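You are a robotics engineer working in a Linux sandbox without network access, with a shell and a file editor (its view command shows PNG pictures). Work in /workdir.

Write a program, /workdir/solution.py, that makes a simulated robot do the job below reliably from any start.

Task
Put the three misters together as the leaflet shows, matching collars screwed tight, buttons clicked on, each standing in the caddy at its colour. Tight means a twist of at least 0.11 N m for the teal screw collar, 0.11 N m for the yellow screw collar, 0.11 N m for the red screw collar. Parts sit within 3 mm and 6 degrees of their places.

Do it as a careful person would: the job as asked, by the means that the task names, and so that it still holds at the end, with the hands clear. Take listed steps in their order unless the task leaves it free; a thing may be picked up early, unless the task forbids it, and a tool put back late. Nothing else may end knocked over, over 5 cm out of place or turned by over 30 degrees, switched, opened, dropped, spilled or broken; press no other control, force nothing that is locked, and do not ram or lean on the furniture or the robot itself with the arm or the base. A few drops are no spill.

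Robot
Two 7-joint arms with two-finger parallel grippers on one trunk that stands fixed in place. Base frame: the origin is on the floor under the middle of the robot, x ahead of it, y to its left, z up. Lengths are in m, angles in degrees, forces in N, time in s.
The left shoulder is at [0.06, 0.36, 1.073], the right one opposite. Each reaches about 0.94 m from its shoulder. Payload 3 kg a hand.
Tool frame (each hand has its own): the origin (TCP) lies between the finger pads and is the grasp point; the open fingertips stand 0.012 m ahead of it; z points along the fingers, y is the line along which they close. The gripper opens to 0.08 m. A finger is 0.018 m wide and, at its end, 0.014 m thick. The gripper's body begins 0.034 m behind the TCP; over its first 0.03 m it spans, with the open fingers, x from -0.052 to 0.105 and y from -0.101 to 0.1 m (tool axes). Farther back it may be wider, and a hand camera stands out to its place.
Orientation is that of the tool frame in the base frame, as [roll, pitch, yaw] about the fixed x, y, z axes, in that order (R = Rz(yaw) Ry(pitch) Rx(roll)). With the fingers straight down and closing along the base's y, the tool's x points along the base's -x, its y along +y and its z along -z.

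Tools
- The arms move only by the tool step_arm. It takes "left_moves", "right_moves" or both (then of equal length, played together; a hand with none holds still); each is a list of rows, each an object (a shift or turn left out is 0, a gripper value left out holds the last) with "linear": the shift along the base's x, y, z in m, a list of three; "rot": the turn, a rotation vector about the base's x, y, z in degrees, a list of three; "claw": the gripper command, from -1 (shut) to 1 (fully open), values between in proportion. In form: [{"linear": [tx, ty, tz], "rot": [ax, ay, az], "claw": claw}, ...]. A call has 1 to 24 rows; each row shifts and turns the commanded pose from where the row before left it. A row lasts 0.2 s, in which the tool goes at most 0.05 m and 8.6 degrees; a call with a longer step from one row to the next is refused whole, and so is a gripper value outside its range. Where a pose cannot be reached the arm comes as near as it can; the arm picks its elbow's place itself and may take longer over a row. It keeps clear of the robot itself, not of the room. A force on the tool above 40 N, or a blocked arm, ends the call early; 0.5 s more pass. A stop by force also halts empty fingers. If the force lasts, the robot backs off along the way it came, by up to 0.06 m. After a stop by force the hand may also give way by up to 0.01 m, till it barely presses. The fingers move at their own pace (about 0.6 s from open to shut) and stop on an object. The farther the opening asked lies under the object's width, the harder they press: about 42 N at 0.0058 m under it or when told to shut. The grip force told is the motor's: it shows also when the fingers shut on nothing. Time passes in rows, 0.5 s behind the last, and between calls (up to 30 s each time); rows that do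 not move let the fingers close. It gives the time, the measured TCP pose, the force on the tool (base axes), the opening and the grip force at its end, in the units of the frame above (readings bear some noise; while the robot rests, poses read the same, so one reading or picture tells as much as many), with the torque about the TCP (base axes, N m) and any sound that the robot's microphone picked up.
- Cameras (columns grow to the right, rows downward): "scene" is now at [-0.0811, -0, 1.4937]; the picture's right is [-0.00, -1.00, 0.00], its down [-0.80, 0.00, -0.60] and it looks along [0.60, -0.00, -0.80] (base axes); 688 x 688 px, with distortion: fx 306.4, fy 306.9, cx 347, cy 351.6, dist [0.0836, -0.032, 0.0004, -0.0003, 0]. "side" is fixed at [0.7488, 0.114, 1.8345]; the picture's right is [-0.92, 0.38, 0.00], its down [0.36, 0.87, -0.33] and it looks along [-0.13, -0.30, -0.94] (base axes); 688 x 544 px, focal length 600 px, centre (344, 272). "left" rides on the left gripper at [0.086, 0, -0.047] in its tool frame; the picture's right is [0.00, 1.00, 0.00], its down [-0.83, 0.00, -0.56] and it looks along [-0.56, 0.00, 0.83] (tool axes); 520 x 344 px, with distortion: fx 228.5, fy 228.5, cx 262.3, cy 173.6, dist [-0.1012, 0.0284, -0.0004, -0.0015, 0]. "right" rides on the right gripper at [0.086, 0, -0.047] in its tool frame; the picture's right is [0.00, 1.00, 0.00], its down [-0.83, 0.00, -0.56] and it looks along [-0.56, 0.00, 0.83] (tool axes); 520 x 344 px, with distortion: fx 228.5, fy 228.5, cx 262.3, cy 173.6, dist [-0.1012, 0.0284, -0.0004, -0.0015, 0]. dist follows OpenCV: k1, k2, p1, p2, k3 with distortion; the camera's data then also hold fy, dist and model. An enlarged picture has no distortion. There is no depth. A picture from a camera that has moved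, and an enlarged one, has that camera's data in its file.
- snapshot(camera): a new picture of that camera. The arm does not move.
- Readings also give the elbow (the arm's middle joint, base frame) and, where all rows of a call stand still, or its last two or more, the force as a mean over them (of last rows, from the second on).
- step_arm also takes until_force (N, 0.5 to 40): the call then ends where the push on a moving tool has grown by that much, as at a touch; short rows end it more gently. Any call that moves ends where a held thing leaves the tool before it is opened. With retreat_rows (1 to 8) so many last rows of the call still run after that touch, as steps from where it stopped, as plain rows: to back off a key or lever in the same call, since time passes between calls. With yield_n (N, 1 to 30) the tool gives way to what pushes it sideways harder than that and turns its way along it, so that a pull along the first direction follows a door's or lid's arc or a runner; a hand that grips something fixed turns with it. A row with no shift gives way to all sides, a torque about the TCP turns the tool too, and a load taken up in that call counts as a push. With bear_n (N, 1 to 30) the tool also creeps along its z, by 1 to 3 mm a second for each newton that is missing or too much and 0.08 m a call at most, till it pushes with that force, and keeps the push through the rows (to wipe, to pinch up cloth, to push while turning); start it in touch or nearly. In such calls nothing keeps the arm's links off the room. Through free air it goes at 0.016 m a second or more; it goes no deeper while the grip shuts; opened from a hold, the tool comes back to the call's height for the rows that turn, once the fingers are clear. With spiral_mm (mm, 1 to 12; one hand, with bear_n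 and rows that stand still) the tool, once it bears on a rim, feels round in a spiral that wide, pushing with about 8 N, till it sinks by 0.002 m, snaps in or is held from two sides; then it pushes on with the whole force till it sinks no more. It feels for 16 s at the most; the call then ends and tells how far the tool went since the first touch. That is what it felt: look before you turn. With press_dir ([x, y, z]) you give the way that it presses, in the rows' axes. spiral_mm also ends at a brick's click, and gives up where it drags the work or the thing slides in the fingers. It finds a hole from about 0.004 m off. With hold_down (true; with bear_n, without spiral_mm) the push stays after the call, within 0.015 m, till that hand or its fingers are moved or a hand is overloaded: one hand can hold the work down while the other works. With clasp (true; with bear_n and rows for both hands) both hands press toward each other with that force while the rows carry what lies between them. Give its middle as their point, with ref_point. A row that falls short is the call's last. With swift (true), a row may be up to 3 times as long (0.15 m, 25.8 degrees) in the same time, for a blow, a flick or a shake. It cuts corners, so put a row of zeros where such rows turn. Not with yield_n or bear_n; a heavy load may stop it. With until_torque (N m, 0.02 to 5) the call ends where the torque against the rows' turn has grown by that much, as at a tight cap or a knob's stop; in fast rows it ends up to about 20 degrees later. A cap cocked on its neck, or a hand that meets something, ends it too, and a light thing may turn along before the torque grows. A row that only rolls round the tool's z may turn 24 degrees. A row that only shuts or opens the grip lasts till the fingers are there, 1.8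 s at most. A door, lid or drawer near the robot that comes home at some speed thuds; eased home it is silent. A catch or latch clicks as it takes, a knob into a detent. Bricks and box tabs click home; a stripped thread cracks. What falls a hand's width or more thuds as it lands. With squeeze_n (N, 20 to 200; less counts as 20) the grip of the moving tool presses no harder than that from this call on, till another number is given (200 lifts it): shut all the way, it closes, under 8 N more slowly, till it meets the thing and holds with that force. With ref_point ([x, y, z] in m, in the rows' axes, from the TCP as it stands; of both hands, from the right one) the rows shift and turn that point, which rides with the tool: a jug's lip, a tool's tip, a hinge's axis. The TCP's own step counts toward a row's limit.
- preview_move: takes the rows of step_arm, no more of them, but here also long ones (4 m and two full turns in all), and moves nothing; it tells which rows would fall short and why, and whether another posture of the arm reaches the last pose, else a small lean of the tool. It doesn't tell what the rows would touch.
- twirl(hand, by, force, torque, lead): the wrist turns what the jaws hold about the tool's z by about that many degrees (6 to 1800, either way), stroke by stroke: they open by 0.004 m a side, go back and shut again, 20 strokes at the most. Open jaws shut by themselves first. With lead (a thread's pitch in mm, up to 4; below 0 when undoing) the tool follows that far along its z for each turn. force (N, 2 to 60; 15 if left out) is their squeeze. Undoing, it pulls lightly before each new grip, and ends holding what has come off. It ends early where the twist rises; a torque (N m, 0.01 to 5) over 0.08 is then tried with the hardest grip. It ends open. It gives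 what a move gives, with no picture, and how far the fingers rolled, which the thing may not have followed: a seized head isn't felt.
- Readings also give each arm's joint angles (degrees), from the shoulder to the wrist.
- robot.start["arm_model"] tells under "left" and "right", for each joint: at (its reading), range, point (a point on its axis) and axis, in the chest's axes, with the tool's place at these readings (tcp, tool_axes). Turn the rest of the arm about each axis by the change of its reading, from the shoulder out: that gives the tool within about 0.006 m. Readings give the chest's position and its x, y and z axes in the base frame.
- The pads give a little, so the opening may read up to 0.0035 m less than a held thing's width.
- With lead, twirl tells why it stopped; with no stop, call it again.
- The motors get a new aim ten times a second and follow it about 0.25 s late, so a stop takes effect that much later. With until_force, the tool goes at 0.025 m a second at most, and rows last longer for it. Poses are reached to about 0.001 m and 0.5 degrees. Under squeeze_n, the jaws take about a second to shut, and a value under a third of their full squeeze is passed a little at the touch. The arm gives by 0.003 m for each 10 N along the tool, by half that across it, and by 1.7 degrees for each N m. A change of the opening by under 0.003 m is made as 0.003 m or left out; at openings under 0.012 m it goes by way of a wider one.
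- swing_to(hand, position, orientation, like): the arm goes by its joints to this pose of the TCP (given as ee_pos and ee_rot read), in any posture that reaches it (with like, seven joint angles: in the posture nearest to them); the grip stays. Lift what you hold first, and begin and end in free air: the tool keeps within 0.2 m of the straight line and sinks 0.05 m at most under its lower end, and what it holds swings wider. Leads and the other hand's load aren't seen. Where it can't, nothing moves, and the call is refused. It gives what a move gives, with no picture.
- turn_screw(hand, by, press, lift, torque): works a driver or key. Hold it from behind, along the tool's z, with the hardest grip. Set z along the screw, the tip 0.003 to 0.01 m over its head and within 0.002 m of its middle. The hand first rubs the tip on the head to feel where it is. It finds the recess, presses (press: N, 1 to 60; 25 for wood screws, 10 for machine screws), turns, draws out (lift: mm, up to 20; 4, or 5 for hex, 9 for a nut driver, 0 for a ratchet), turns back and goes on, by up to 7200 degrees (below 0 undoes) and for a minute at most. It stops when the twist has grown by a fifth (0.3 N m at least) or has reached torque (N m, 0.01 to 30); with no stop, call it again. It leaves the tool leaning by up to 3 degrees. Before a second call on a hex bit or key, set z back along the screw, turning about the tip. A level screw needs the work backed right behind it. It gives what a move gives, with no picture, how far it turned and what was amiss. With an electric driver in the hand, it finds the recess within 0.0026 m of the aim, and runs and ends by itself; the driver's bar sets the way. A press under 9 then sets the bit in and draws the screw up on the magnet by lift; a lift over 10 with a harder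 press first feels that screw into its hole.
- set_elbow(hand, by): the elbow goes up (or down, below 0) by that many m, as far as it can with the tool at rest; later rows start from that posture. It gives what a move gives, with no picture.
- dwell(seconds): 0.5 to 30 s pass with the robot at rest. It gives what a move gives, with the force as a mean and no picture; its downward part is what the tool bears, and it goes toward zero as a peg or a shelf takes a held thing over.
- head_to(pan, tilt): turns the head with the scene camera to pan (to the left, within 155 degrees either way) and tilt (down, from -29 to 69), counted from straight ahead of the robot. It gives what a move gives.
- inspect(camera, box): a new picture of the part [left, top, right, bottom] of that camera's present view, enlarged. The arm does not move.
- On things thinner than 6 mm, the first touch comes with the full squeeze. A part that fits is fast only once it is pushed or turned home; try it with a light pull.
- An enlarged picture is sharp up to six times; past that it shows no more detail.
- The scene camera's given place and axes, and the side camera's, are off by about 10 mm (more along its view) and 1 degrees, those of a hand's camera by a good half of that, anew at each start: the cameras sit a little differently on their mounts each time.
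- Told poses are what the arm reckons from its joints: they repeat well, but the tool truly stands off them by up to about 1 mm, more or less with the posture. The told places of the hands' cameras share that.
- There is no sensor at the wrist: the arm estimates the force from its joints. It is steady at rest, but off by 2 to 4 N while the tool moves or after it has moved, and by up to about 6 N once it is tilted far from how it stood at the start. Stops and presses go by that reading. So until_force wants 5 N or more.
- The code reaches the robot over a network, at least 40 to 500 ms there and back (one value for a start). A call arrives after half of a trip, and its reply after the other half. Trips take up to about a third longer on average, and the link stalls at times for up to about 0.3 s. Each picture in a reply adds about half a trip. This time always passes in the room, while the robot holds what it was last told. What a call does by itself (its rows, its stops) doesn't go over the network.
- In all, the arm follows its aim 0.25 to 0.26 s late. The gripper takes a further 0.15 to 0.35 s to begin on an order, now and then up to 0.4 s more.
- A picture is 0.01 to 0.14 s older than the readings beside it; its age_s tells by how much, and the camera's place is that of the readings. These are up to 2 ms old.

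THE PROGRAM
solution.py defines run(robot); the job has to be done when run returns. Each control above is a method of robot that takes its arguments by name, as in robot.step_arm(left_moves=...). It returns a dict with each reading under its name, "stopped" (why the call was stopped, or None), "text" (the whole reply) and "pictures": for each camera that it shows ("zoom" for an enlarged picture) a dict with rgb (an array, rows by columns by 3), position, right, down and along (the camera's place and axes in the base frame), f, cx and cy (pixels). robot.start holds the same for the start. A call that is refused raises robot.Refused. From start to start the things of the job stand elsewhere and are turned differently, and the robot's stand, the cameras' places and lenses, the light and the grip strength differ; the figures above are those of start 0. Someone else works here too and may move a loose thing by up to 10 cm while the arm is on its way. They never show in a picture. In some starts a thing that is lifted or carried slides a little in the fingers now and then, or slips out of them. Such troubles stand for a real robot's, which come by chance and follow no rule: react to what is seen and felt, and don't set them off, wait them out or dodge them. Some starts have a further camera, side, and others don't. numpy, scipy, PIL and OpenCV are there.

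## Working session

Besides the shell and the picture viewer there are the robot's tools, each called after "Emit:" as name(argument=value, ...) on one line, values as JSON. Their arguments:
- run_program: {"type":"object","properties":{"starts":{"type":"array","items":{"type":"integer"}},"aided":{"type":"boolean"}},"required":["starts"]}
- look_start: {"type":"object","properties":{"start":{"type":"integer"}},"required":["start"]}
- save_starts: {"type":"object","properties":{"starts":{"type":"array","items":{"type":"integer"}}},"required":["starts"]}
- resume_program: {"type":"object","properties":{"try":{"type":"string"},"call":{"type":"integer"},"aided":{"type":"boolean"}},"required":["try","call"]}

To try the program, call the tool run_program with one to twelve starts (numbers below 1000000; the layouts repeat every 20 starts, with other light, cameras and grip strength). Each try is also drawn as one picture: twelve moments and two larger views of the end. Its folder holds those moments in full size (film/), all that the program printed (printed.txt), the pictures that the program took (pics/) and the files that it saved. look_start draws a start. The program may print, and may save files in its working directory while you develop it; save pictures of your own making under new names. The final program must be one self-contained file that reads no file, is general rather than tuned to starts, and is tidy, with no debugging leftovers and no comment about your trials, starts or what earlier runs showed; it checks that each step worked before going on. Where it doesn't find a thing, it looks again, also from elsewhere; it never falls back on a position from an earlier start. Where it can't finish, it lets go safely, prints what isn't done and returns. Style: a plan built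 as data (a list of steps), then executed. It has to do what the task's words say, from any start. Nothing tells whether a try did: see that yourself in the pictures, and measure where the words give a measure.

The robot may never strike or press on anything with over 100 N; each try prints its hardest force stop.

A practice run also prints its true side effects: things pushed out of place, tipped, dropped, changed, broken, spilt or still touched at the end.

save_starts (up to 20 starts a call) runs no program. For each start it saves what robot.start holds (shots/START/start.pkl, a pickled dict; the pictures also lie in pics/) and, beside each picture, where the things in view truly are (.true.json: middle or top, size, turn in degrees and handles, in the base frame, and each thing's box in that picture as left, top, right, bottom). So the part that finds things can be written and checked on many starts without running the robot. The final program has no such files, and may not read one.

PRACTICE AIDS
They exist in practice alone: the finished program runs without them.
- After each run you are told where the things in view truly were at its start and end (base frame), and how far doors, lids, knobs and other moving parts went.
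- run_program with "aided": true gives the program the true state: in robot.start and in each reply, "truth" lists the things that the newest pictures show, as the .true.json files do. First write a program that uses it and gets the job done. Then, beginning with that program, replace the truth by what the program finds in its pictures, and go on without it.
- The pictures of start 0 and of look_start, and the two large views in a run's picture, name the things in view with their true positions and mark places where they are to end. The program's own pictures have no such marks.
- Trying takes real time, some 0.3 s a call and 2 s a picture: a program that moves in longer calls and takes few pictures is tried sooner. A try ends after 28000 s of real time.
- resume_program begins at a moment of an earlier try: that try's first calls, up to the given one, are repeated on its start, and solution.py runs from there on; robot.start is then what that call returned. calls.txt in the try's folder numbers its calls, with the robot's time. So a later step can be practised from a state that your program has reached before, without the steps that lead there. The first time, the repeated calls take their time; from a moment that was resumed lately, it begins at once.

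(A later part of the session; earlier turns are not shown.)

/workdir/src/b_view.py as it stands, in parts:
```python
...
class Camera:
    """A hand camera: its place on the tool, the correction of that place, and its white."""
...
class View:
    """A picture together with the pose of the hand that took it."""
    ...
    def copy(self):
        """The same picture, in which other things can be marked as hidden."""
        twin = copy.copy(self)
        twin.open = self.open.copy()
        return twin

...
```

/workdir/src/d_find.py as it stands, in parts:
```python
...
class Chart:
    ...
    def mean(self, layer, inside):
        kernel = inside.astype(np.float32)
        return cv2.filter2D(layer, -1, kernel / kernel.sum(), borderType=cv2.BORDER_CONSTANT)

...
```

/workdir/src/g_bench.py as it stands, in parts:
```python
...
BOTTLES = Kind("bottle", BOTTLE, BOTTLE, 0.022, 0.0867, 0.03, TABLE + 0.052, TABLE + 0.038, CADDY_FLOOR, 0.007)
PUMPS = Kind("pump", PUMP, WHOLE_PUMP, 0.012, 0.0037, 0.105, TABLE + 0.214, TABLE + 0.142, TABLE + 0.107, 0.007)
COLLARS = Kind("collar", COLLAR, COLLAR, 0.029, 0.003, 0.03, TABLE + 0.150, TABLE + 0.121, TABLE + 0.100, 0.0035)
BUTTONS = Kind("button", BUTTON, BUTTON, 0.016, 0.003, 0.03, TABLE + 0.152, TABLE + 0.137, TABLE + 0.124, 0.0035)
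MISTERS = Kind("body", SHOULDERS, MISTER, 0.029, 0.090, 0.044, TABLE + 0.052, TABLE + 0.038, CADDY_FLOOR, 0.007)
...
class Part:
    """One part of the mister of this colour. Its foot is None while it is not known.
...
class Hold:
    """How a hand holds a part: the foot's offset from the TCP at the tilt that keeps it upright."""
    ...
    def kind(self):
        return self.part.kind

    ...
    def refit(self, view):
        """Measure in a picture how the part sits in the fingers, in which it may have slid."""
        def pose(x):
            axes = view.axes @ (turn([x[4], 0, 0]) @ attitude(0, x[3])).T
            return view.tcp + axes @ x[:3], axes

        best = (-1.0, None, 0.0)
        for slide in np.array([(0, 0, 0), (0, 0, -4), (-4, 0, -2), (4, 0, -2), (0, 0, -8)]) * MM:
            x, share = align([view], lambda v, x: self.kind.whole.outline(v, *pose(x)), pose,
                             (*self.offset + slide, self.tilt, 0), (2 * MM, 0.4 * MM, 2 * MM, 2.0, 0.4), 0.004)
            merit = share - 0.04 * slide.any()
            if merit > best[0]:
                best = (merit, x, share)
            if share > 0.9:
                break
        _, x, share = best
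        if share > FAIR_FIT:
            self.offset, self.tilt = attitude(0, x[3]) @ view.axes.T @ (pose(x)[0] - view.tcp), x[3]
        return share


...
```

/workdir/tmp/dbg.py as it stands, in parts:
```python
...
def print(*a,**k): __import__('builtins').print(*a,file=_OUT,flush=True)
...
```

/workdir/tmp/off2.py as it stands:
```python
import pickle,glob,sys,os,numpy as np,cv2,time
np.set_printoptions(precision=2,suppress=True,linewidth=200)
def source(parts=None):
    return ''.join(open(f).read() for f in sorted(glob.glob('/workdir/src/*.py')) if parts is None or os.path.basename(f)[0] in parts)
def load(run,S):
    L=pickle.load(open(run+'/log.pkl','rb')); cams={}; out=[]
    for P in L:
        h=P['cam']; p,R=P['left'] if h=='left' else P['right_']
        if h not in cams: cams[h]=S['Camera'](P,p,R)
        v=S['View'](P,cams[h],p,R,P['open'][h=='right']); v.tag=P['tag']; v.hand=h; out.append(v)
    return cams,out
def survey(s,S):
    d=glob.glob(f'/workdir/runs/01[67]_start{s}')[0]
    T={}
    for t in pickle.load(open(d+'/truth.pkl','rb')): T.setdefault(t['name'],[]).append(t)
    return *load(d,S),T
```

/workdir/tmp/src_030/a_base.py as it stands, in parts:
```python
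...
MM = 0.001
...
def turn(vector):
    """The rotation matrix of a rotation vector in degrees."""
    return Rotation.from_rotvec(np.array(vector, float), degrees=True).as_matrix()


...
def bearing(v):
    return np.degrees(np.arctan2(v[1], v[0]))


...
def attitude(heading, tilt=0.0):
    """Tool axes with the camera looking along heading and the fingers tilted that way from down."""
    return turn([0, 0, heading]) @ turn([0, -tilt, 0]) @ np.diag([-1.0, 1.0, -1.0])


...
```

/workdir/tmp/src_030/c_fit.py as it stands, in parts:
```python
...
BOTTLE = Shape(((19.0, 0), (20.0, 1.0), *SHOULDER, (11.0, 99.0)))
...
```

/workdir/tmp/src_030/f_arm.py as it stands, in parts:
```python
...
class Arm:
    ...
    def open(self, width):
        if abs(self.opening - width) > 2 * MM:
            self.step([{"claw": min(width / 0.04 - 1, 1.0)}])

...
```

View /workdir/tmp/a.png

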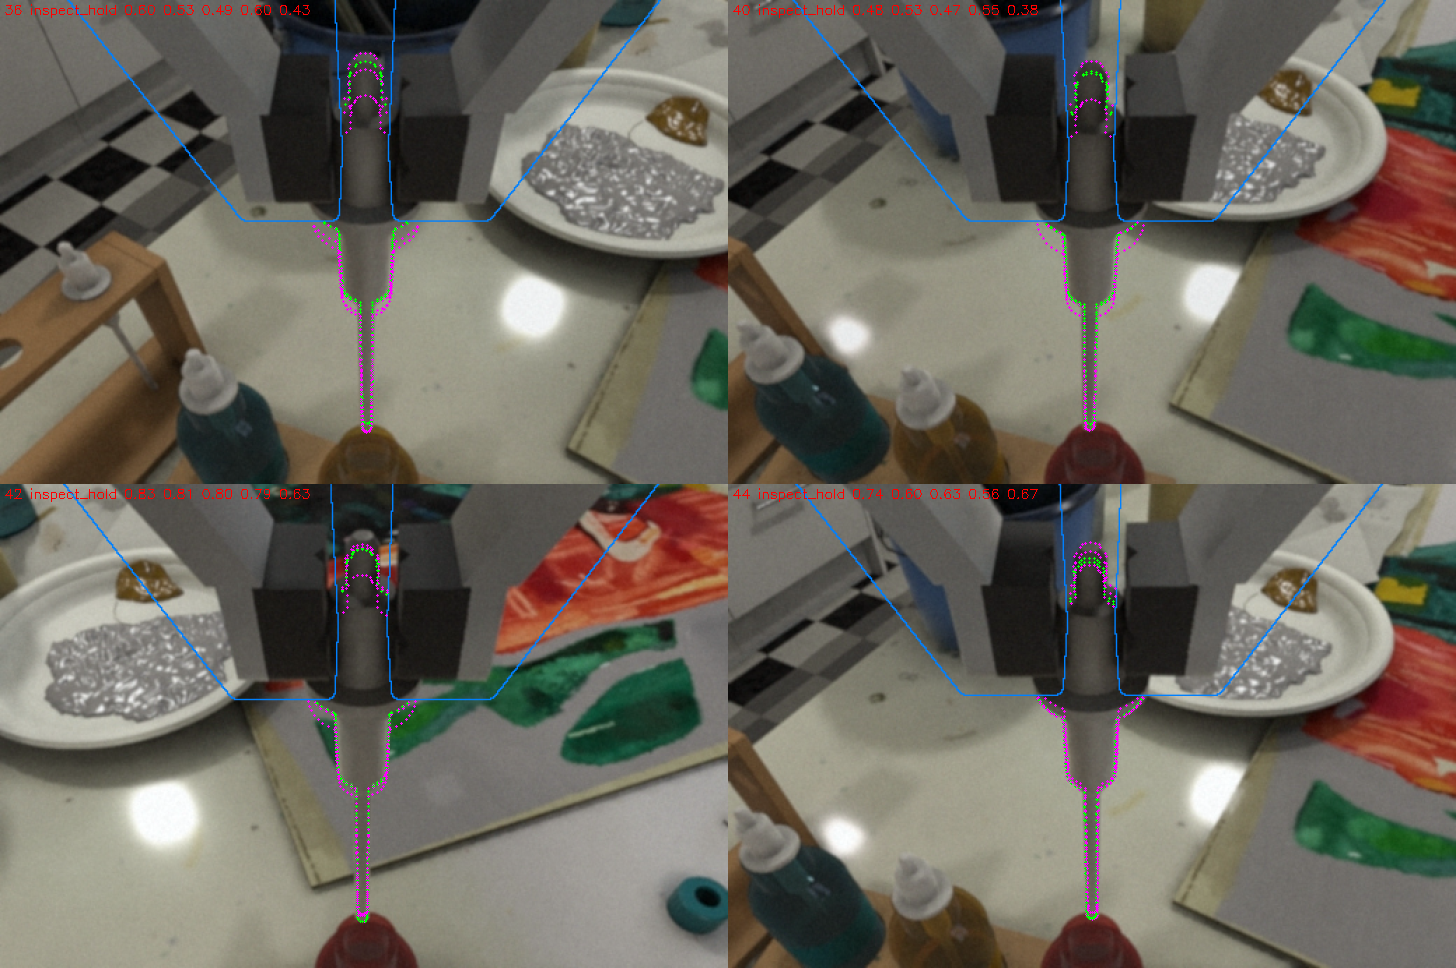

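```bash
cd /workdir && cat > tmp/h1.py <<'E'
from dr import *
S={}; exec(source(),S); globals().update(S)
K={k.name:k for k in (BOTTLES,PUMPS,COLLARS,BUTTONS,MISTERS)}
D=[]
for f in sorted(glob.glob('runs/020*/log.pkl')+glob.glob('runs/02[56]*/log.pkl')+glob.glob('runs/030*/log.pkl')):
    run=f.split('/')[1]
    try: L=pickle.load(open(f,'rb'))
    except Exception: continue
    for i,P in enumerate(L):
        if P['tag']!='inspect_hold' or not P['truth'] or not P['hold']: continue
        name,off,tilt=P['hold']; kind=K[name]; h=Hold(Part(kind,'red'),off,tilt); foot=P['tcp']+P['axes']@h.point
        word={'body':'bottle'}.get(name,name); mid=foot+(BOTTLE if name=='body' else kind.whole).middle
        T=[t for t in P['truth'] if word in t['name'] and 'foot_top_z' in t]
        if not T: continue
        t=min(T,key=lambda t:np.linalg.norm(t['centre']-mid)); e=t['centre']-mid
        if np.linalg.norm(e)>.03: continue
        hd=bearing(P['axes'][:,1])-90; e=turn([0,0,-hd])@e
        D.append(dict(run=run,i=i,name=name,e=e,tilt=t['tilt'],off=off,P={k:v for k,v in P.items() if k not in('fits','mask')},true=np.array(t['centre'])))
pickle.dump(D,open('tmp/holds.pkl','wb'))
for n in K:
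    E=np.array([d['e'] for d in D if d['name']==n])*1e3; print(n,len(E),'median',np.median(E,0),'p90 abs',np.percentile(np.abs(E-np.median(E,0)),90,0))
    for d in D:
        if d['name']==n and (np.linalg.norm(d['e']*1e3-np.median(E,0))>2 or d['tilt']>2): print('   ',d['run'],d['i'],d['e']*1e3,d['tilt'],d['off']*1e3)
E
python tmp/h1.py
```

```text
Traceback (most recent call last):
  File "/workdir/tmp/h1.py", line 11, in <module>
    name,off,tilt=P['hold']; kind=K[name]; h=Hold(Part(kind,'red'),off,tilt); foot=P['tcp']+P['axes']@h.point
                                  ~^^^^^^
KeyError: 'mister'
```

```bash
cd /workdir && sed -i "s/name,off,tilt=P\['hold'\];/name,off,tilt=P['hold']; name={'mister':'body'}.get(name,name);/" tmp/h1.py && python tmp/h1.py
```

```text
bottle 82 median [ 0.04 -0.19  0.15] p90 abs [0.93 1.04 0.55]
    026_start52 46 [ 0.08 -0.86 -1.85] 0 [ -0.53   0.   -98.25]
pump 77 median [ 0.2  -0.01  0.15] p90 abs [1.18 0.78 1.  ]
    030_start63 46 [-3.74 -0.48  3.99] 0 [  4.29   0.15 -19.05]
    030_start63 48 [-3.67  0.34  4.77] 1 [  5.56  -0.12 -19.35]
    030_start77 42 [-3.83  0.3   4.55] 1 [  4.39   0.19 -20.29]
    030_start77 44 [-3.85 -0.24  1.97] 2 [  5.2    0.29 -20.56]
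collar 81 median [0.  0.  0.2] p90 abs [0.9  0.81 0.6 ]
    026_start51 189 [ 1.1   0.98 -7.57] 1 [  0.02  -0.   -15.53]
button 66 median [ 0.25  0.01 -0.1 ] p90 abs [1.02 0.7  0.6 ]
    020_start33 91 [-3.05 -0.14 -0.4 ] 0 [ -0.23   0.   -15.2 ]
    030_start78 105 [ 2.72  0.22 -1.64] 1 [ -0.63   0.   -16.95]
body 133 median [ 0.13 -0.17 -0.1 ] p90 abs [1.16 1.06 0.69]
    020_start21 73 [-2.36 -0.52  0.13] 4 [   0.65   -0.32 -102.23]
    020_start24 72 [ 0.04  0.25 -6.2 ] 1 [   0.03    0.   -101.7 ]
    020_start24 73 [ 1.25 -1.03 -4.64] 1 [   0.83    1.05 -102.66]
    020_start24 75 [ 0.69 -0.63 -4.24] 1 [   1.16    0.64 -103.26]
    020_start28 65 [-1.4  -2.32 -0.48] 0 [   0.26    1.64 -102.81]
    020_start31 87 [ 3.47  0.03 -0.27] 3 [  -0.02   -0.13 -102.23]
    020_start36 73 [-3.09 -0.06 -0.42] 3 [   0.01    0.12 -102.48]
    030_start65 73 [-1.94 -0.95 -0.14] 1 [   0.53    0.42 -101.86]
    030_start67 71 [-2.14 -0.04 -0.09] 2 [  -0.01   -0.12 -101.81]
```

```bash
cd /workdir && cat > tmp/h2.py <<'E'
from dr import *
src=source()
V={'A':src,'B':src.replace("[(0, 0, 0), (0, 0, -4), (-4, 0, -2), (4, 0, -2), (0, 0, -8)]","[(0, 0, 0), (0, 0, -4), (0, 0, -8)]")}
V['C']=V['B'].replace("0.04 * slide.any()","0.08 * slide.any()")
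V['D']=V['C'].replace("(2 * MM, 0.4 * MM, 2 * MM, 2.0, 0.4)","(1 * MM, 0.4 * MM, 2 * MM, 2.0, 0.4)")
D=pickle.load(open('tmp/holds.pkl','rb'))
for key in sys.argv[1:]:
    S={}; exec(V[key],S); globals().update(S); K={k.name:k for k in (BOTTLES,PUMPS,COLLARS,BUTTONS,MISTERS)}; R={}
    for d in D:
        P=d['P']; c=Camera.__new__(Camera); c.place,c.axes=P['mount']; c.correction,c.white=P['corr'],P['white']
        v=View(dict(P,rgb=cv2.imdecode(P['jpg'],1)),c,P['tcp'],P['axes'],P['open']); kind=K[d['name']]
        h=Hold(Part(kind,'red'),P['hold'][1].copy(),P['hold'][2]); s=h.refit(v)
        ax=P['axes']@attitude(0,h.tilt).T; mid=P['tcp']+ax@(h.offset+(BOTTLE if d['name']=='body' else kind.whole).middle)
        e=turn([0,0,-(bearing(P['axes'][:,1])-90)])@(d['true']-mid)*1e3; R.setdefault(d['name'],[]).append(e)
        if np.hypot(*e[:2])>1.8 or abs(e[2])>2: print(key,'   ',d['name'],d['run'],d['i'],'prior',d['e']*1e3,'->',e,'%.2f'%s)
    for n,E in R.items(): print(key,n,'mean',np.mean(E,0),'rms',np.sqrt(np.mean(np.square(E),0)))
E
(python tmp/h2.py A C > tmp/e3a.txt &  python tmp/h2.py B D > tmp/e3b.txt; wait); cat tmp/e3a.txt tmp/e3b.txt
```

```text
A     pump 020_start21 40 prior [ 0.74 -0.35  0.35] -> [-2.02 -0.4   3.03] 0.80
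A     pump 020_start23 56 prior [-0.72  0.17  0.25] -> [-4.9   0.06  2.53] 0.76
A     pump 020_start24 32 prior [0.89 0.58 1.15] -> [-3.06  0.38  3.79] 0.67
A     bottle 020_start28 28 prior [ 0.54 -1.73 -0.3 ] -> [ 0.72 -1.66 -0.62] 0.91
A     pump 020_start28 32 prior [ 1.75  0.75 -0.35] -> [-1.44  0.56  2.01] 0.61
A     collar 020_start28 59 prior [ 0.36  1.82 -0.  ] -> [ 0.7   1.99 -0.4 ] 0.99
A     body 020_start28 65 prior [-1.4  -2.32 -0.48] -> [-0.62 -1.82 -0.45] 0.91
A     pump 020_start31 40 prior [ 0.71 -1.46  0.45] -> [-1.36 -1.34  2.74] 0.82
A     pump 020_start34 40 prior [0.03 0.01 0.35] -> [-3.08 -0.21  3.35] 0.67
A     pump 020_start39 60 prior [ 1.38 -0.06  0.25] -> [-1.96 -0.49  2.97] 0.67
A     pump 020_start39 64 prior [ 1.43 -0.61  0.45] -> [-4.49 -0.96  6.82] 0.61
A     pump 026_start50 54 prior [ 0.37  0.36 -0.35] -> [-4.08  0.27  1.28] 0.90
A     pump 030_start61 36 prior [ 1.36 -0.44 -0.05] -> [-3.64 -0.89  2.52] 0.68
A     button 030_start61 94 prior [ 1.53  0.45 -0.4 ] -> [ 1.84  0.49 -0.65] 0.94
A     pump 030_start63 46 prior [-3.74 -0.48  3.99] -> [-3.87 -0.17  4.48] 0.65
A     pump 030_start63 48 prior [-3.67  0.34  4.77] -> [-4.29  0.44  5.18] 0.67
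A     pump 030_start77 40 prior [ 0.05  0.99 -0.15] -> [-3.59  0.59  3.85] 0.54
A     pump 030_start77 42 prior [-3.83  0.3   4.55] -> [-3.61  0.14  4.74] 0.81
A     pump 030_start77 44 prior [-3.85 -0.24  1.97] -> [-4.07 -0.25  2.28] 0.72
A     pump 030_start78 32 prior [-0.34  0.62 -0.65] -> [-4.18  1.    1.83] 0.59
A bottle mean [ 0.14 -0.19 -0.08] rms [0.53 0.6  0.35]
A pump mean [-0.83 -0.11  0.71] rms [1.69 0.55 1.68]
A collar mean [ 0.23 -0.07 -0.14] rms [0.5  0.64 0.39]
A body mean [ 0.2  -0.17 -0.19] rms [0.49 0.6  0.42]
A button mean [-0.18 -0.08  0.22] rms [0.49 0.47 0.43]
C     bottle 020_start28 28 prior [ 0.54 -1.73 -0.3 ] -> [ 0.72 -1.66 -0.62] 0.91
C     collar 020_start28 59 prior [ 0.36  1.82 -0.  ] -> [ 0.7   1.99 -0.4 ] 0.99
C     body 020_start28 65 prior [-1.4  -2.32 -0.48] -> [-0.62 -1.82 -0.45] 0.91
C     pump 020_start39 60 prior [ 1.38 -0.06  0.25] -> [-1.96 -0.49  2.97] 0.67
C     pump 020_start39 64 prior [ 1.43 -0.61  0.45] -> [ 1.69 -0.89  0.4 ] 0.57
C     pump 026_start53 54 prior [ 0.33 -0.24  0.05] -> [-1.41 -0.46  3.23] 0.64
C     button 030_start61 94 prior [ 1.53  0.45 -0.4 ] -> [ 1.84  0.49 -0.65] 0.94
C     pump 030_start63 46 prior [-3.74 -0.48  3.99] -> [-3.87 -0.17  4.48] 0.65
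C     pump 030_start63 48 prior [-3.67  0.34  4.77] -> [-4.29  0.44  5.18] 0.67
C     pump 030_start77 42 prior [-3.83  0.3   4.55] -> [-3.61  0.14  4.74] 0.81
C     pump 030_start77 44 prior [-3.85 -0.24  1.97] -> [-4.07 -0.25  2.28] 0.72
C bottle mean [ 0.15 -0.19 -0.09] rms [0.53 0.6  0.36]
C pump mean [-0.35 -0.09  0.31] rms [1.12 0.57 1.16]
C collar mean [ 0.23 -0.07 -0.14] rms [0.5  0.64 0.39]
C body mean [ 0.2  -0.17 -0.2 ] rms [0.5  0.6  0.44]
C button mean [-0.18 -0.08  0.22] rms [0.49 0.47 0.43]
B     bottle 020_start28 28 prior [ 0.54 -1.73 -0.3 ] -> [ 0.72 -1.66 -0.62] 0.91
B     collar 020_start28 59 prior [ 0.36  1.82 -0.  ] -> [ 0.7   1.99 -0.4 ] 0.99
B     body 020_start28 65 prior [-1.4  -2.32 -0.48] -> [-0.62 -1.82 -0.45] 0.91
B     pump 020_start39 60 prior [ 1.38 -0.06  0.25] -> [-1.96 -0.49  2.97] 0.67
B     pump 020_start39 64 prior [ 1.43 -0.61  0.45] -> [-4.49 -0.96  6.82] 0.61
B     pump 026_start53 54 prior [ 0.33 -0.24  0.05] -> [-1.41 -0.46  3.23] 0.64
B     pump 030_start61 36 prior [ 1.36 -0.44 -0.05] -> [-2.35 -0.86  2.56] 0.56
B     button 030_start61 94 prior [ 1.53  0.45 -0.4 ] -> [ 1.84  0.49 -0.65] 0.94
B     pump 030_start63 46 prior [-3.74 -0.48  3.99] -> [-3.87 -0.17  4.48] 0.65
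B     pump 030_start63 48 prior [-3.67  0.34  4.77] -> [-4.29  0.44  5.18] 0.67
B     pump 030_start77 42 prior [-3.83  0.3   4.55] -> [-3.61  0.14  4.74] 0.81
B     pump 030_start77 44 prior [-3.85 -0.24  1.97] -> [-4.07 -0.25  2.28] 0.72
B bottle mean [ 0.14 -0.19 -0.07] rms [0.53 0.6  0.36]
B pump mean [-0.46 -0.09  0.43] rms [1.25 0.57 1.42]
B collar mean [ 0.23 -0.07 -0.14] rms [0.5  0.64 0.39]
B body mean [ 0.2  -0.17 -0.2 ] rms [0.5  0.6  0.44]
B button mean [-0.18 -0.08  0.22] rms [0.49 0.47 0.43]
D     collar 020_start28 59 prior [ 0.36  1.82 -0.  ] -> [ 0.69  1.99 -0.39] 0.99
D     body 020_start28 65 prior [-1.4  -2.32 -0.48] -> [-0.65 -1.81 -0.42] 0.92
D     pump 020_start39 64 prior [ 1.43 -0.61  0.45] -> [ 1.86 -0.89  0.46] 0.56
D     pump 026_start53 54 prior [ 0.33 -0.24  0.05] -> [-0.92 -0.47  2.74] 0.67
D     pump 030_start63 46 prior [-3.74 -0.48  3.99] -> [-3.34 -0.13  3.98] 0.66
D     pump 030_start63 48 prior [-3.67  0.34  4.77] -> [-3.96  0.43  4.9 ] 0.65
D     pump 030_start77 42 prior [-3.83  0.3   4.55] -> [-3.4   0.15  4.5 ] 0.80
D     pump 030_start77 44 prior [-3.85 -0.24  1.97] -> [-3.95 -0.25  2.19] 0.74
D     button 030_start78 105 prior [ 2.72  0.22 -1.64] -> [ 2.3  -0.03 -1.51] 0.59
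D bottle mean [ 0.1  -0.19 -0.07] rms [0.52 0.6  0.37]
D pump mean [-0.23 -0.09  0.23] rms [1.03 0.57 1.03]
D collar mean [ 0.23 -0.07 -0.14] rms [0.5  0.64 0.39]
D body mean [ 0.18 -0.17 -0.18] rms [0.49 0.6  0.42]
D button mean [-0.1  -0.08  0.17] rms [0.55 0.47 0.45]
```

```bash
cd /workdir && grep -h SHOULDERS runs/030*/log.txt | awk '{print $4}' | sort -n | head -5 | tr '\n' ' '; cat tmp/mock.py; cat tmp/mock2.py; cat tmp/exp_fall.py
```

```text
0.74 0.74 0.74 0.77 0.78 import sys; sys.path.insert(0,'tmp')
from off2 import *
import warnings; warnings.simplefilter('ignore')
exec(source())
C=pickle.load(open('tmp/calib.pkl','rb'))
class Mock:
    class Refused(Exception): pass
    def __init__(s):
        s.p={'left':np.array([.514,.21,1.13]),'right':np.array([.478,-.267,1.08])}; s.R={h:attitude(0) for h in s.p}; s.o={h:.08 for h in s.p}; s.t=0; s.start=s.read()
    def read(s):
        d={'time_s':s.t,'heard':'snap'}
        for h in s.p: d.update({h+'_ee_pos':s.p[h].copy(),h+'_ee_rot':Rotation.from_matrix(s.R[h]).as_euler('xyz',degrees=True),h+'_opening':s.o[h],h+'_joint angles':[0]*7})
        return d
    def step_arm(s,left_moves=(),right_moves=(),**k):
        for h,rows in (('left',left_moves),('right',right_moves)):
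            for r in rows:
                s.p[h]=s.p[h]+r.get('linear',0); s.R[h]=turn(r.get('rot',(0,0,0)))@s.R[h]; s.t+=.2
                if 'claw' in r: s.o[h]=(r['claw']+1)*.04; s.t+=1
        s.t+=.8
        return s.read()
def setup(s):
    f=f'tmp/bench{s}.pkl'
    if not os.path.exists(f):
        cams,V,T=survey(s,globals())
        for h,cm in cams.items(): cm.correction,cm.white=C[s][0][h]
        b=Bench(); b.find_caddy(V); calibrate([v for v in V if v.hand=='right'],b.caddy,.004)
        for h,cm in cams.items(): cm.correction,cm.white=C[s][0][h]
        b.find_tall_things([v for v in V if v.hand=='right']); t=T.get('mister leaflet',[None])[0] or ({'centre':[1.086,-.385,0],'yaw':-46} if s==8 else {'centre':[.866,-.485,0],'yaw':-45} if s==12 else None)
        if t: b.leaflet=(at_height(t['centre'],TABLE)-.0985*level(t['yaw']+90),t['yaw'])
        b.read(V)
        for cm in cams.values(): cm.picture=None
        pickle.dump((b.caddy,b.stand,b.leaflet,{(k[0].name,k[1]):p.foot for k,p in b.parts.items()},(b.bare,b.elbow_room),cams,T),open(f,'wb'))
    return pickle.load(open(f,'rb'))
def nop(*a,**k): pass
PLAN=[p for p in PLAN if p.colour or p.action is Job.make_room]
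Hands.survey=Hands.sight=Job.twist=nop; Hands.inspect_hold=staticmethod(nop)
Job.sight_collar=nop
Job.sight_hole=lambda s,arm,c:s.bench.caddy.hole(c)
Job.sight_mister=lambda s,arm,c,shapes,rise=0:[at_height(s.bench.axis(c),z) for _,z in shapes]
def _shut(s,w): s.link.robot.o[s.side]=w; s.link.state=s.link.robot.read()
Arm.shut=_shut
_lower=Hands.lower
def lower(s,arm,h,stops): _lower(s,arm,h,stops); arm.step([{'linear':[0,0,.005]}]); return True
Hands.lower=lower
_ch=Hands.choose; OUT=[]
def choose(s,part,tilts,on):
    r=_ch(s,part,tilts,on); LAST[:]=['%s%s:%.1f%s'%(part.kind.name[:2],'!'*(len(tilts)>7),r[0],r[1] and r[1].side[0]+str(r[2].tilt))]; return r
LAST=[]; _pk=Hands.pick
def pick(s,*a):
    if '!' in LAST[0] or float(LAST[0].split(':')[1].split('.')[0].replace('infNone','99'))>4: OUT.append(LAST[0])
    _pk(s,*a)
Hands.pick=pick
Hands.choose=choose
_st=Job.stroke
def stroke(s,arm,c): a=s.turned[c]; _st(s,arm,c); s.bench.part(COLLARS,c).foot[2]=COLLARS.seat-.005*min(s.turned[c]/700,1); s.turned[c]-a<150 and s.turned[c]<800 and OUT.append('%d'%(s.turned[c]-a)+arm.side[0]+('%d'%round(arm.pose.tilt) if abs(arm.pose.tilt)>1 else ''))
Job.stroke=stroke
_init=Job.__init__
for s in [int(a) for a in sys.argv[1:]] or range(20):
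    cad,st,lf,feet,bare,cams,T=setup(s); errs=[]
    for (k,c),f in feet.items():
        e=min(apart(t['centre'],f) for n,ts in T.items() if k in n and (k in('pump','button') or c in n) for t in ts) if f is not None else 9
        if e>.006: errs.append((k,c,round(e,3)))
    def init(j,robot):
        _init(j,robot); b=j.bench; b.caddy,b.stand,b.leaflet,(b.bare,b.elbow_room)=cad,st,lf,bare
        for k,p in b.parts.items(): p.foot=feet[k[0].name,k[1]]
        for a in j.arms: a.camera=cams[a.side]
    Job.__init__=init; OUT.clear(); t0=time.time(); m=Mock()
    print('==',s,errs)
    run(m); print('  ',' '.join(OUT),'| %.0fs cpu, %.0fs robot'%(time.time()-t0,m.t),flush=True)
# feasibility of rescues for random lying parts, with the kinematic mock
import sys; sys.argv,ARGS=sys.argv[:1]+['-1'],sys.argv[1:]
src=open('tmp/mock.py').read().split('_init=Job.__init__')[0]; exec(src)
Arm.shut=lambda s,w:_shut(s,w or .02)
KN={'bottle':BOTTLES,'pump':PUMPS,'collar':COLLARS,'button':BUTTONS,'body':MISTERS}
from collections import Counter
N=Counter(); LANDED=[0,0]; _sf=Hands.set_free
def sf(s,arm): LANDED[:]=s.foot_in(arm),arm.axes@attitude(0,arm.hold.tilt).T@UP; _sf(s,arm)
Hands.set_free=sf
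for s in [int(a) for a in ARGS[1:]]:
    cad,st,lf,feet,bare,cams,T=setup(s); rng=np.random.default_rng(s)
    for name in ARGS[0].split(','):
      for rep in range(2):
        kind=KN[name]; m=Mock(); j=Job(m); b=j.bench; b.caddy,b.stand,b.leaflet,(b.bare,b.elbow_room)=cad,st,lf,bare
        lp=[t for n in T if 'loop' in n for t in T[n]][0]['centre']; b.pail=Block(at_height(lp,TABLE)+[.057,.066,0],TABLE+.13,.093)
        for k,p in b.parts.items(): p.foot=feet[k[0].name,k[1]]
        for a in j.arms: a.camera=cams[a.side]; m.p[a.side]=a.rest.tcp.copy()
        j.link.state=m.read(); col=COLOURS[rng.integers(3)]; order=['bottle','pump','collar','body','button']
        part=b.part(kind,col); origin=part.foot if name!='body' else np.array([.55,0,.8])
        for (k,c),p in b.parts.items():
            if p is not part and (order.index(k.name),COLOURS.index(c))<(order.index(name),COLOURS.index(col)) or (name=='body' and k is COLLARS and c==col):
                p.foot,p.fitted=at_height(cad.hole(c),k.seat),True
        if name=='body': b.join(col)
        part.lose(origin); sh=kind.whole
        while 1:
            mid=at_height(origin+rng.uniform()*(cad.hole(col)-origin)+rng.normal(0,.035,3),0); lean=rng.choice({'pump':[84,84,116],'collar':[90,180],'button':[90,180]}.get(name,[90]))
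            part.axis=turn(lean*level(rng.uniform(0,360)))@UP; part.foot=mid-part.axis*sh.middle[2]; part.foot[2]+=TABLE-part.points[:,2].min()
            pts=np.vstack([part.foot+z*part.axis+r*np.array([[1,0,0],[-1,0,0],[0,1,0],[0,-1,0]]) for r,z in sh.slices()])
            if min(bl.gap(pts,0).min() for bl in b.blocks([part]))>0.0005: break
        out=[]
        for rnd in range(4):
            w=min((w for a in j.arms for w in j.rescues(a,part)),key=lambda w:w.cost); foot0,axis0=part.foot,part.axis
            out.append('%.0f%s@%.0f t%.0f%s'%(w.cost,w.arm.side[0],(w.grip.tcp-foot0)@axis0*1e3,w.grip.tilt,'→%.0f'%w.end.tilt if w.end else ' lay'))
            j.rescues=lambda a,p:[w]
            try: j.stand_up(part)
            except Trouble as e: res=str(e)[:14]; break
            finally: del j.rescues
            part.foot,part.axis=LANDED; lean=part.lean
            if lean<(35 if sh.length<.03 else 12): res='up%d'%rnd; break
            mid=part.foot+part.axis*sh.middle[2]; part.axis=turn((84 if name=='pump' else 90)*level(bearing(part.axis)+90))@UP; part.foot=mid-part.axis*sh.middle[2]; part.foot[2]+=TABLE-part.points[:,2].min()
        else: res='endless'
        N[name,res]+=1; print(s,name,' | '.join(out),res,flush=True)
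print(sorted(N.items()))


_TODO=None; _RNG=None
_mv=Arm.move
def _move(arm,goal,stride=.04):
    global _TODO,_RNG
    if _TODO is None:
        _RNG=np.random.default_rng(int(abs(arm.link.robot.start['left_ee_pos'][0])*1e6)+SEED)
        _TODO={(k,str(_RNG.choice(COLOURS))) for k in DROP}
    h=arm.hold
    if h and not h.part.astray and not h.part.fitted and (h.kind.name,h.part.colour) in _TODO and apart(goal.tcp,arm.tcp)>.03:
        _TODO.discard((h.kind.name,h.part.colour)); k=_RNG.uniform(.2,.9); p=arm.pose
        if h.kind is MISTERS and _RNG.random()<.5: k=.004/apart(goal.tcp,arm.tcp)
        _mv(arm,Pose(p.tcp+k*(goal.tcp-p.tcp),p.heading+k*(goal.heading-p.heading),p.tilt+k*(goal.tilt-p.tilt)),stride)
        _say('TEST DROP',h.part,arm.tcp*1e3); arm.open(h.kind.opening); arm.step([{}]*3); arm.step([{'claw':-1.}])
        raise Trouble('test drop')
    return _mv(arm,goal,stride)
Arm.move=_move
```

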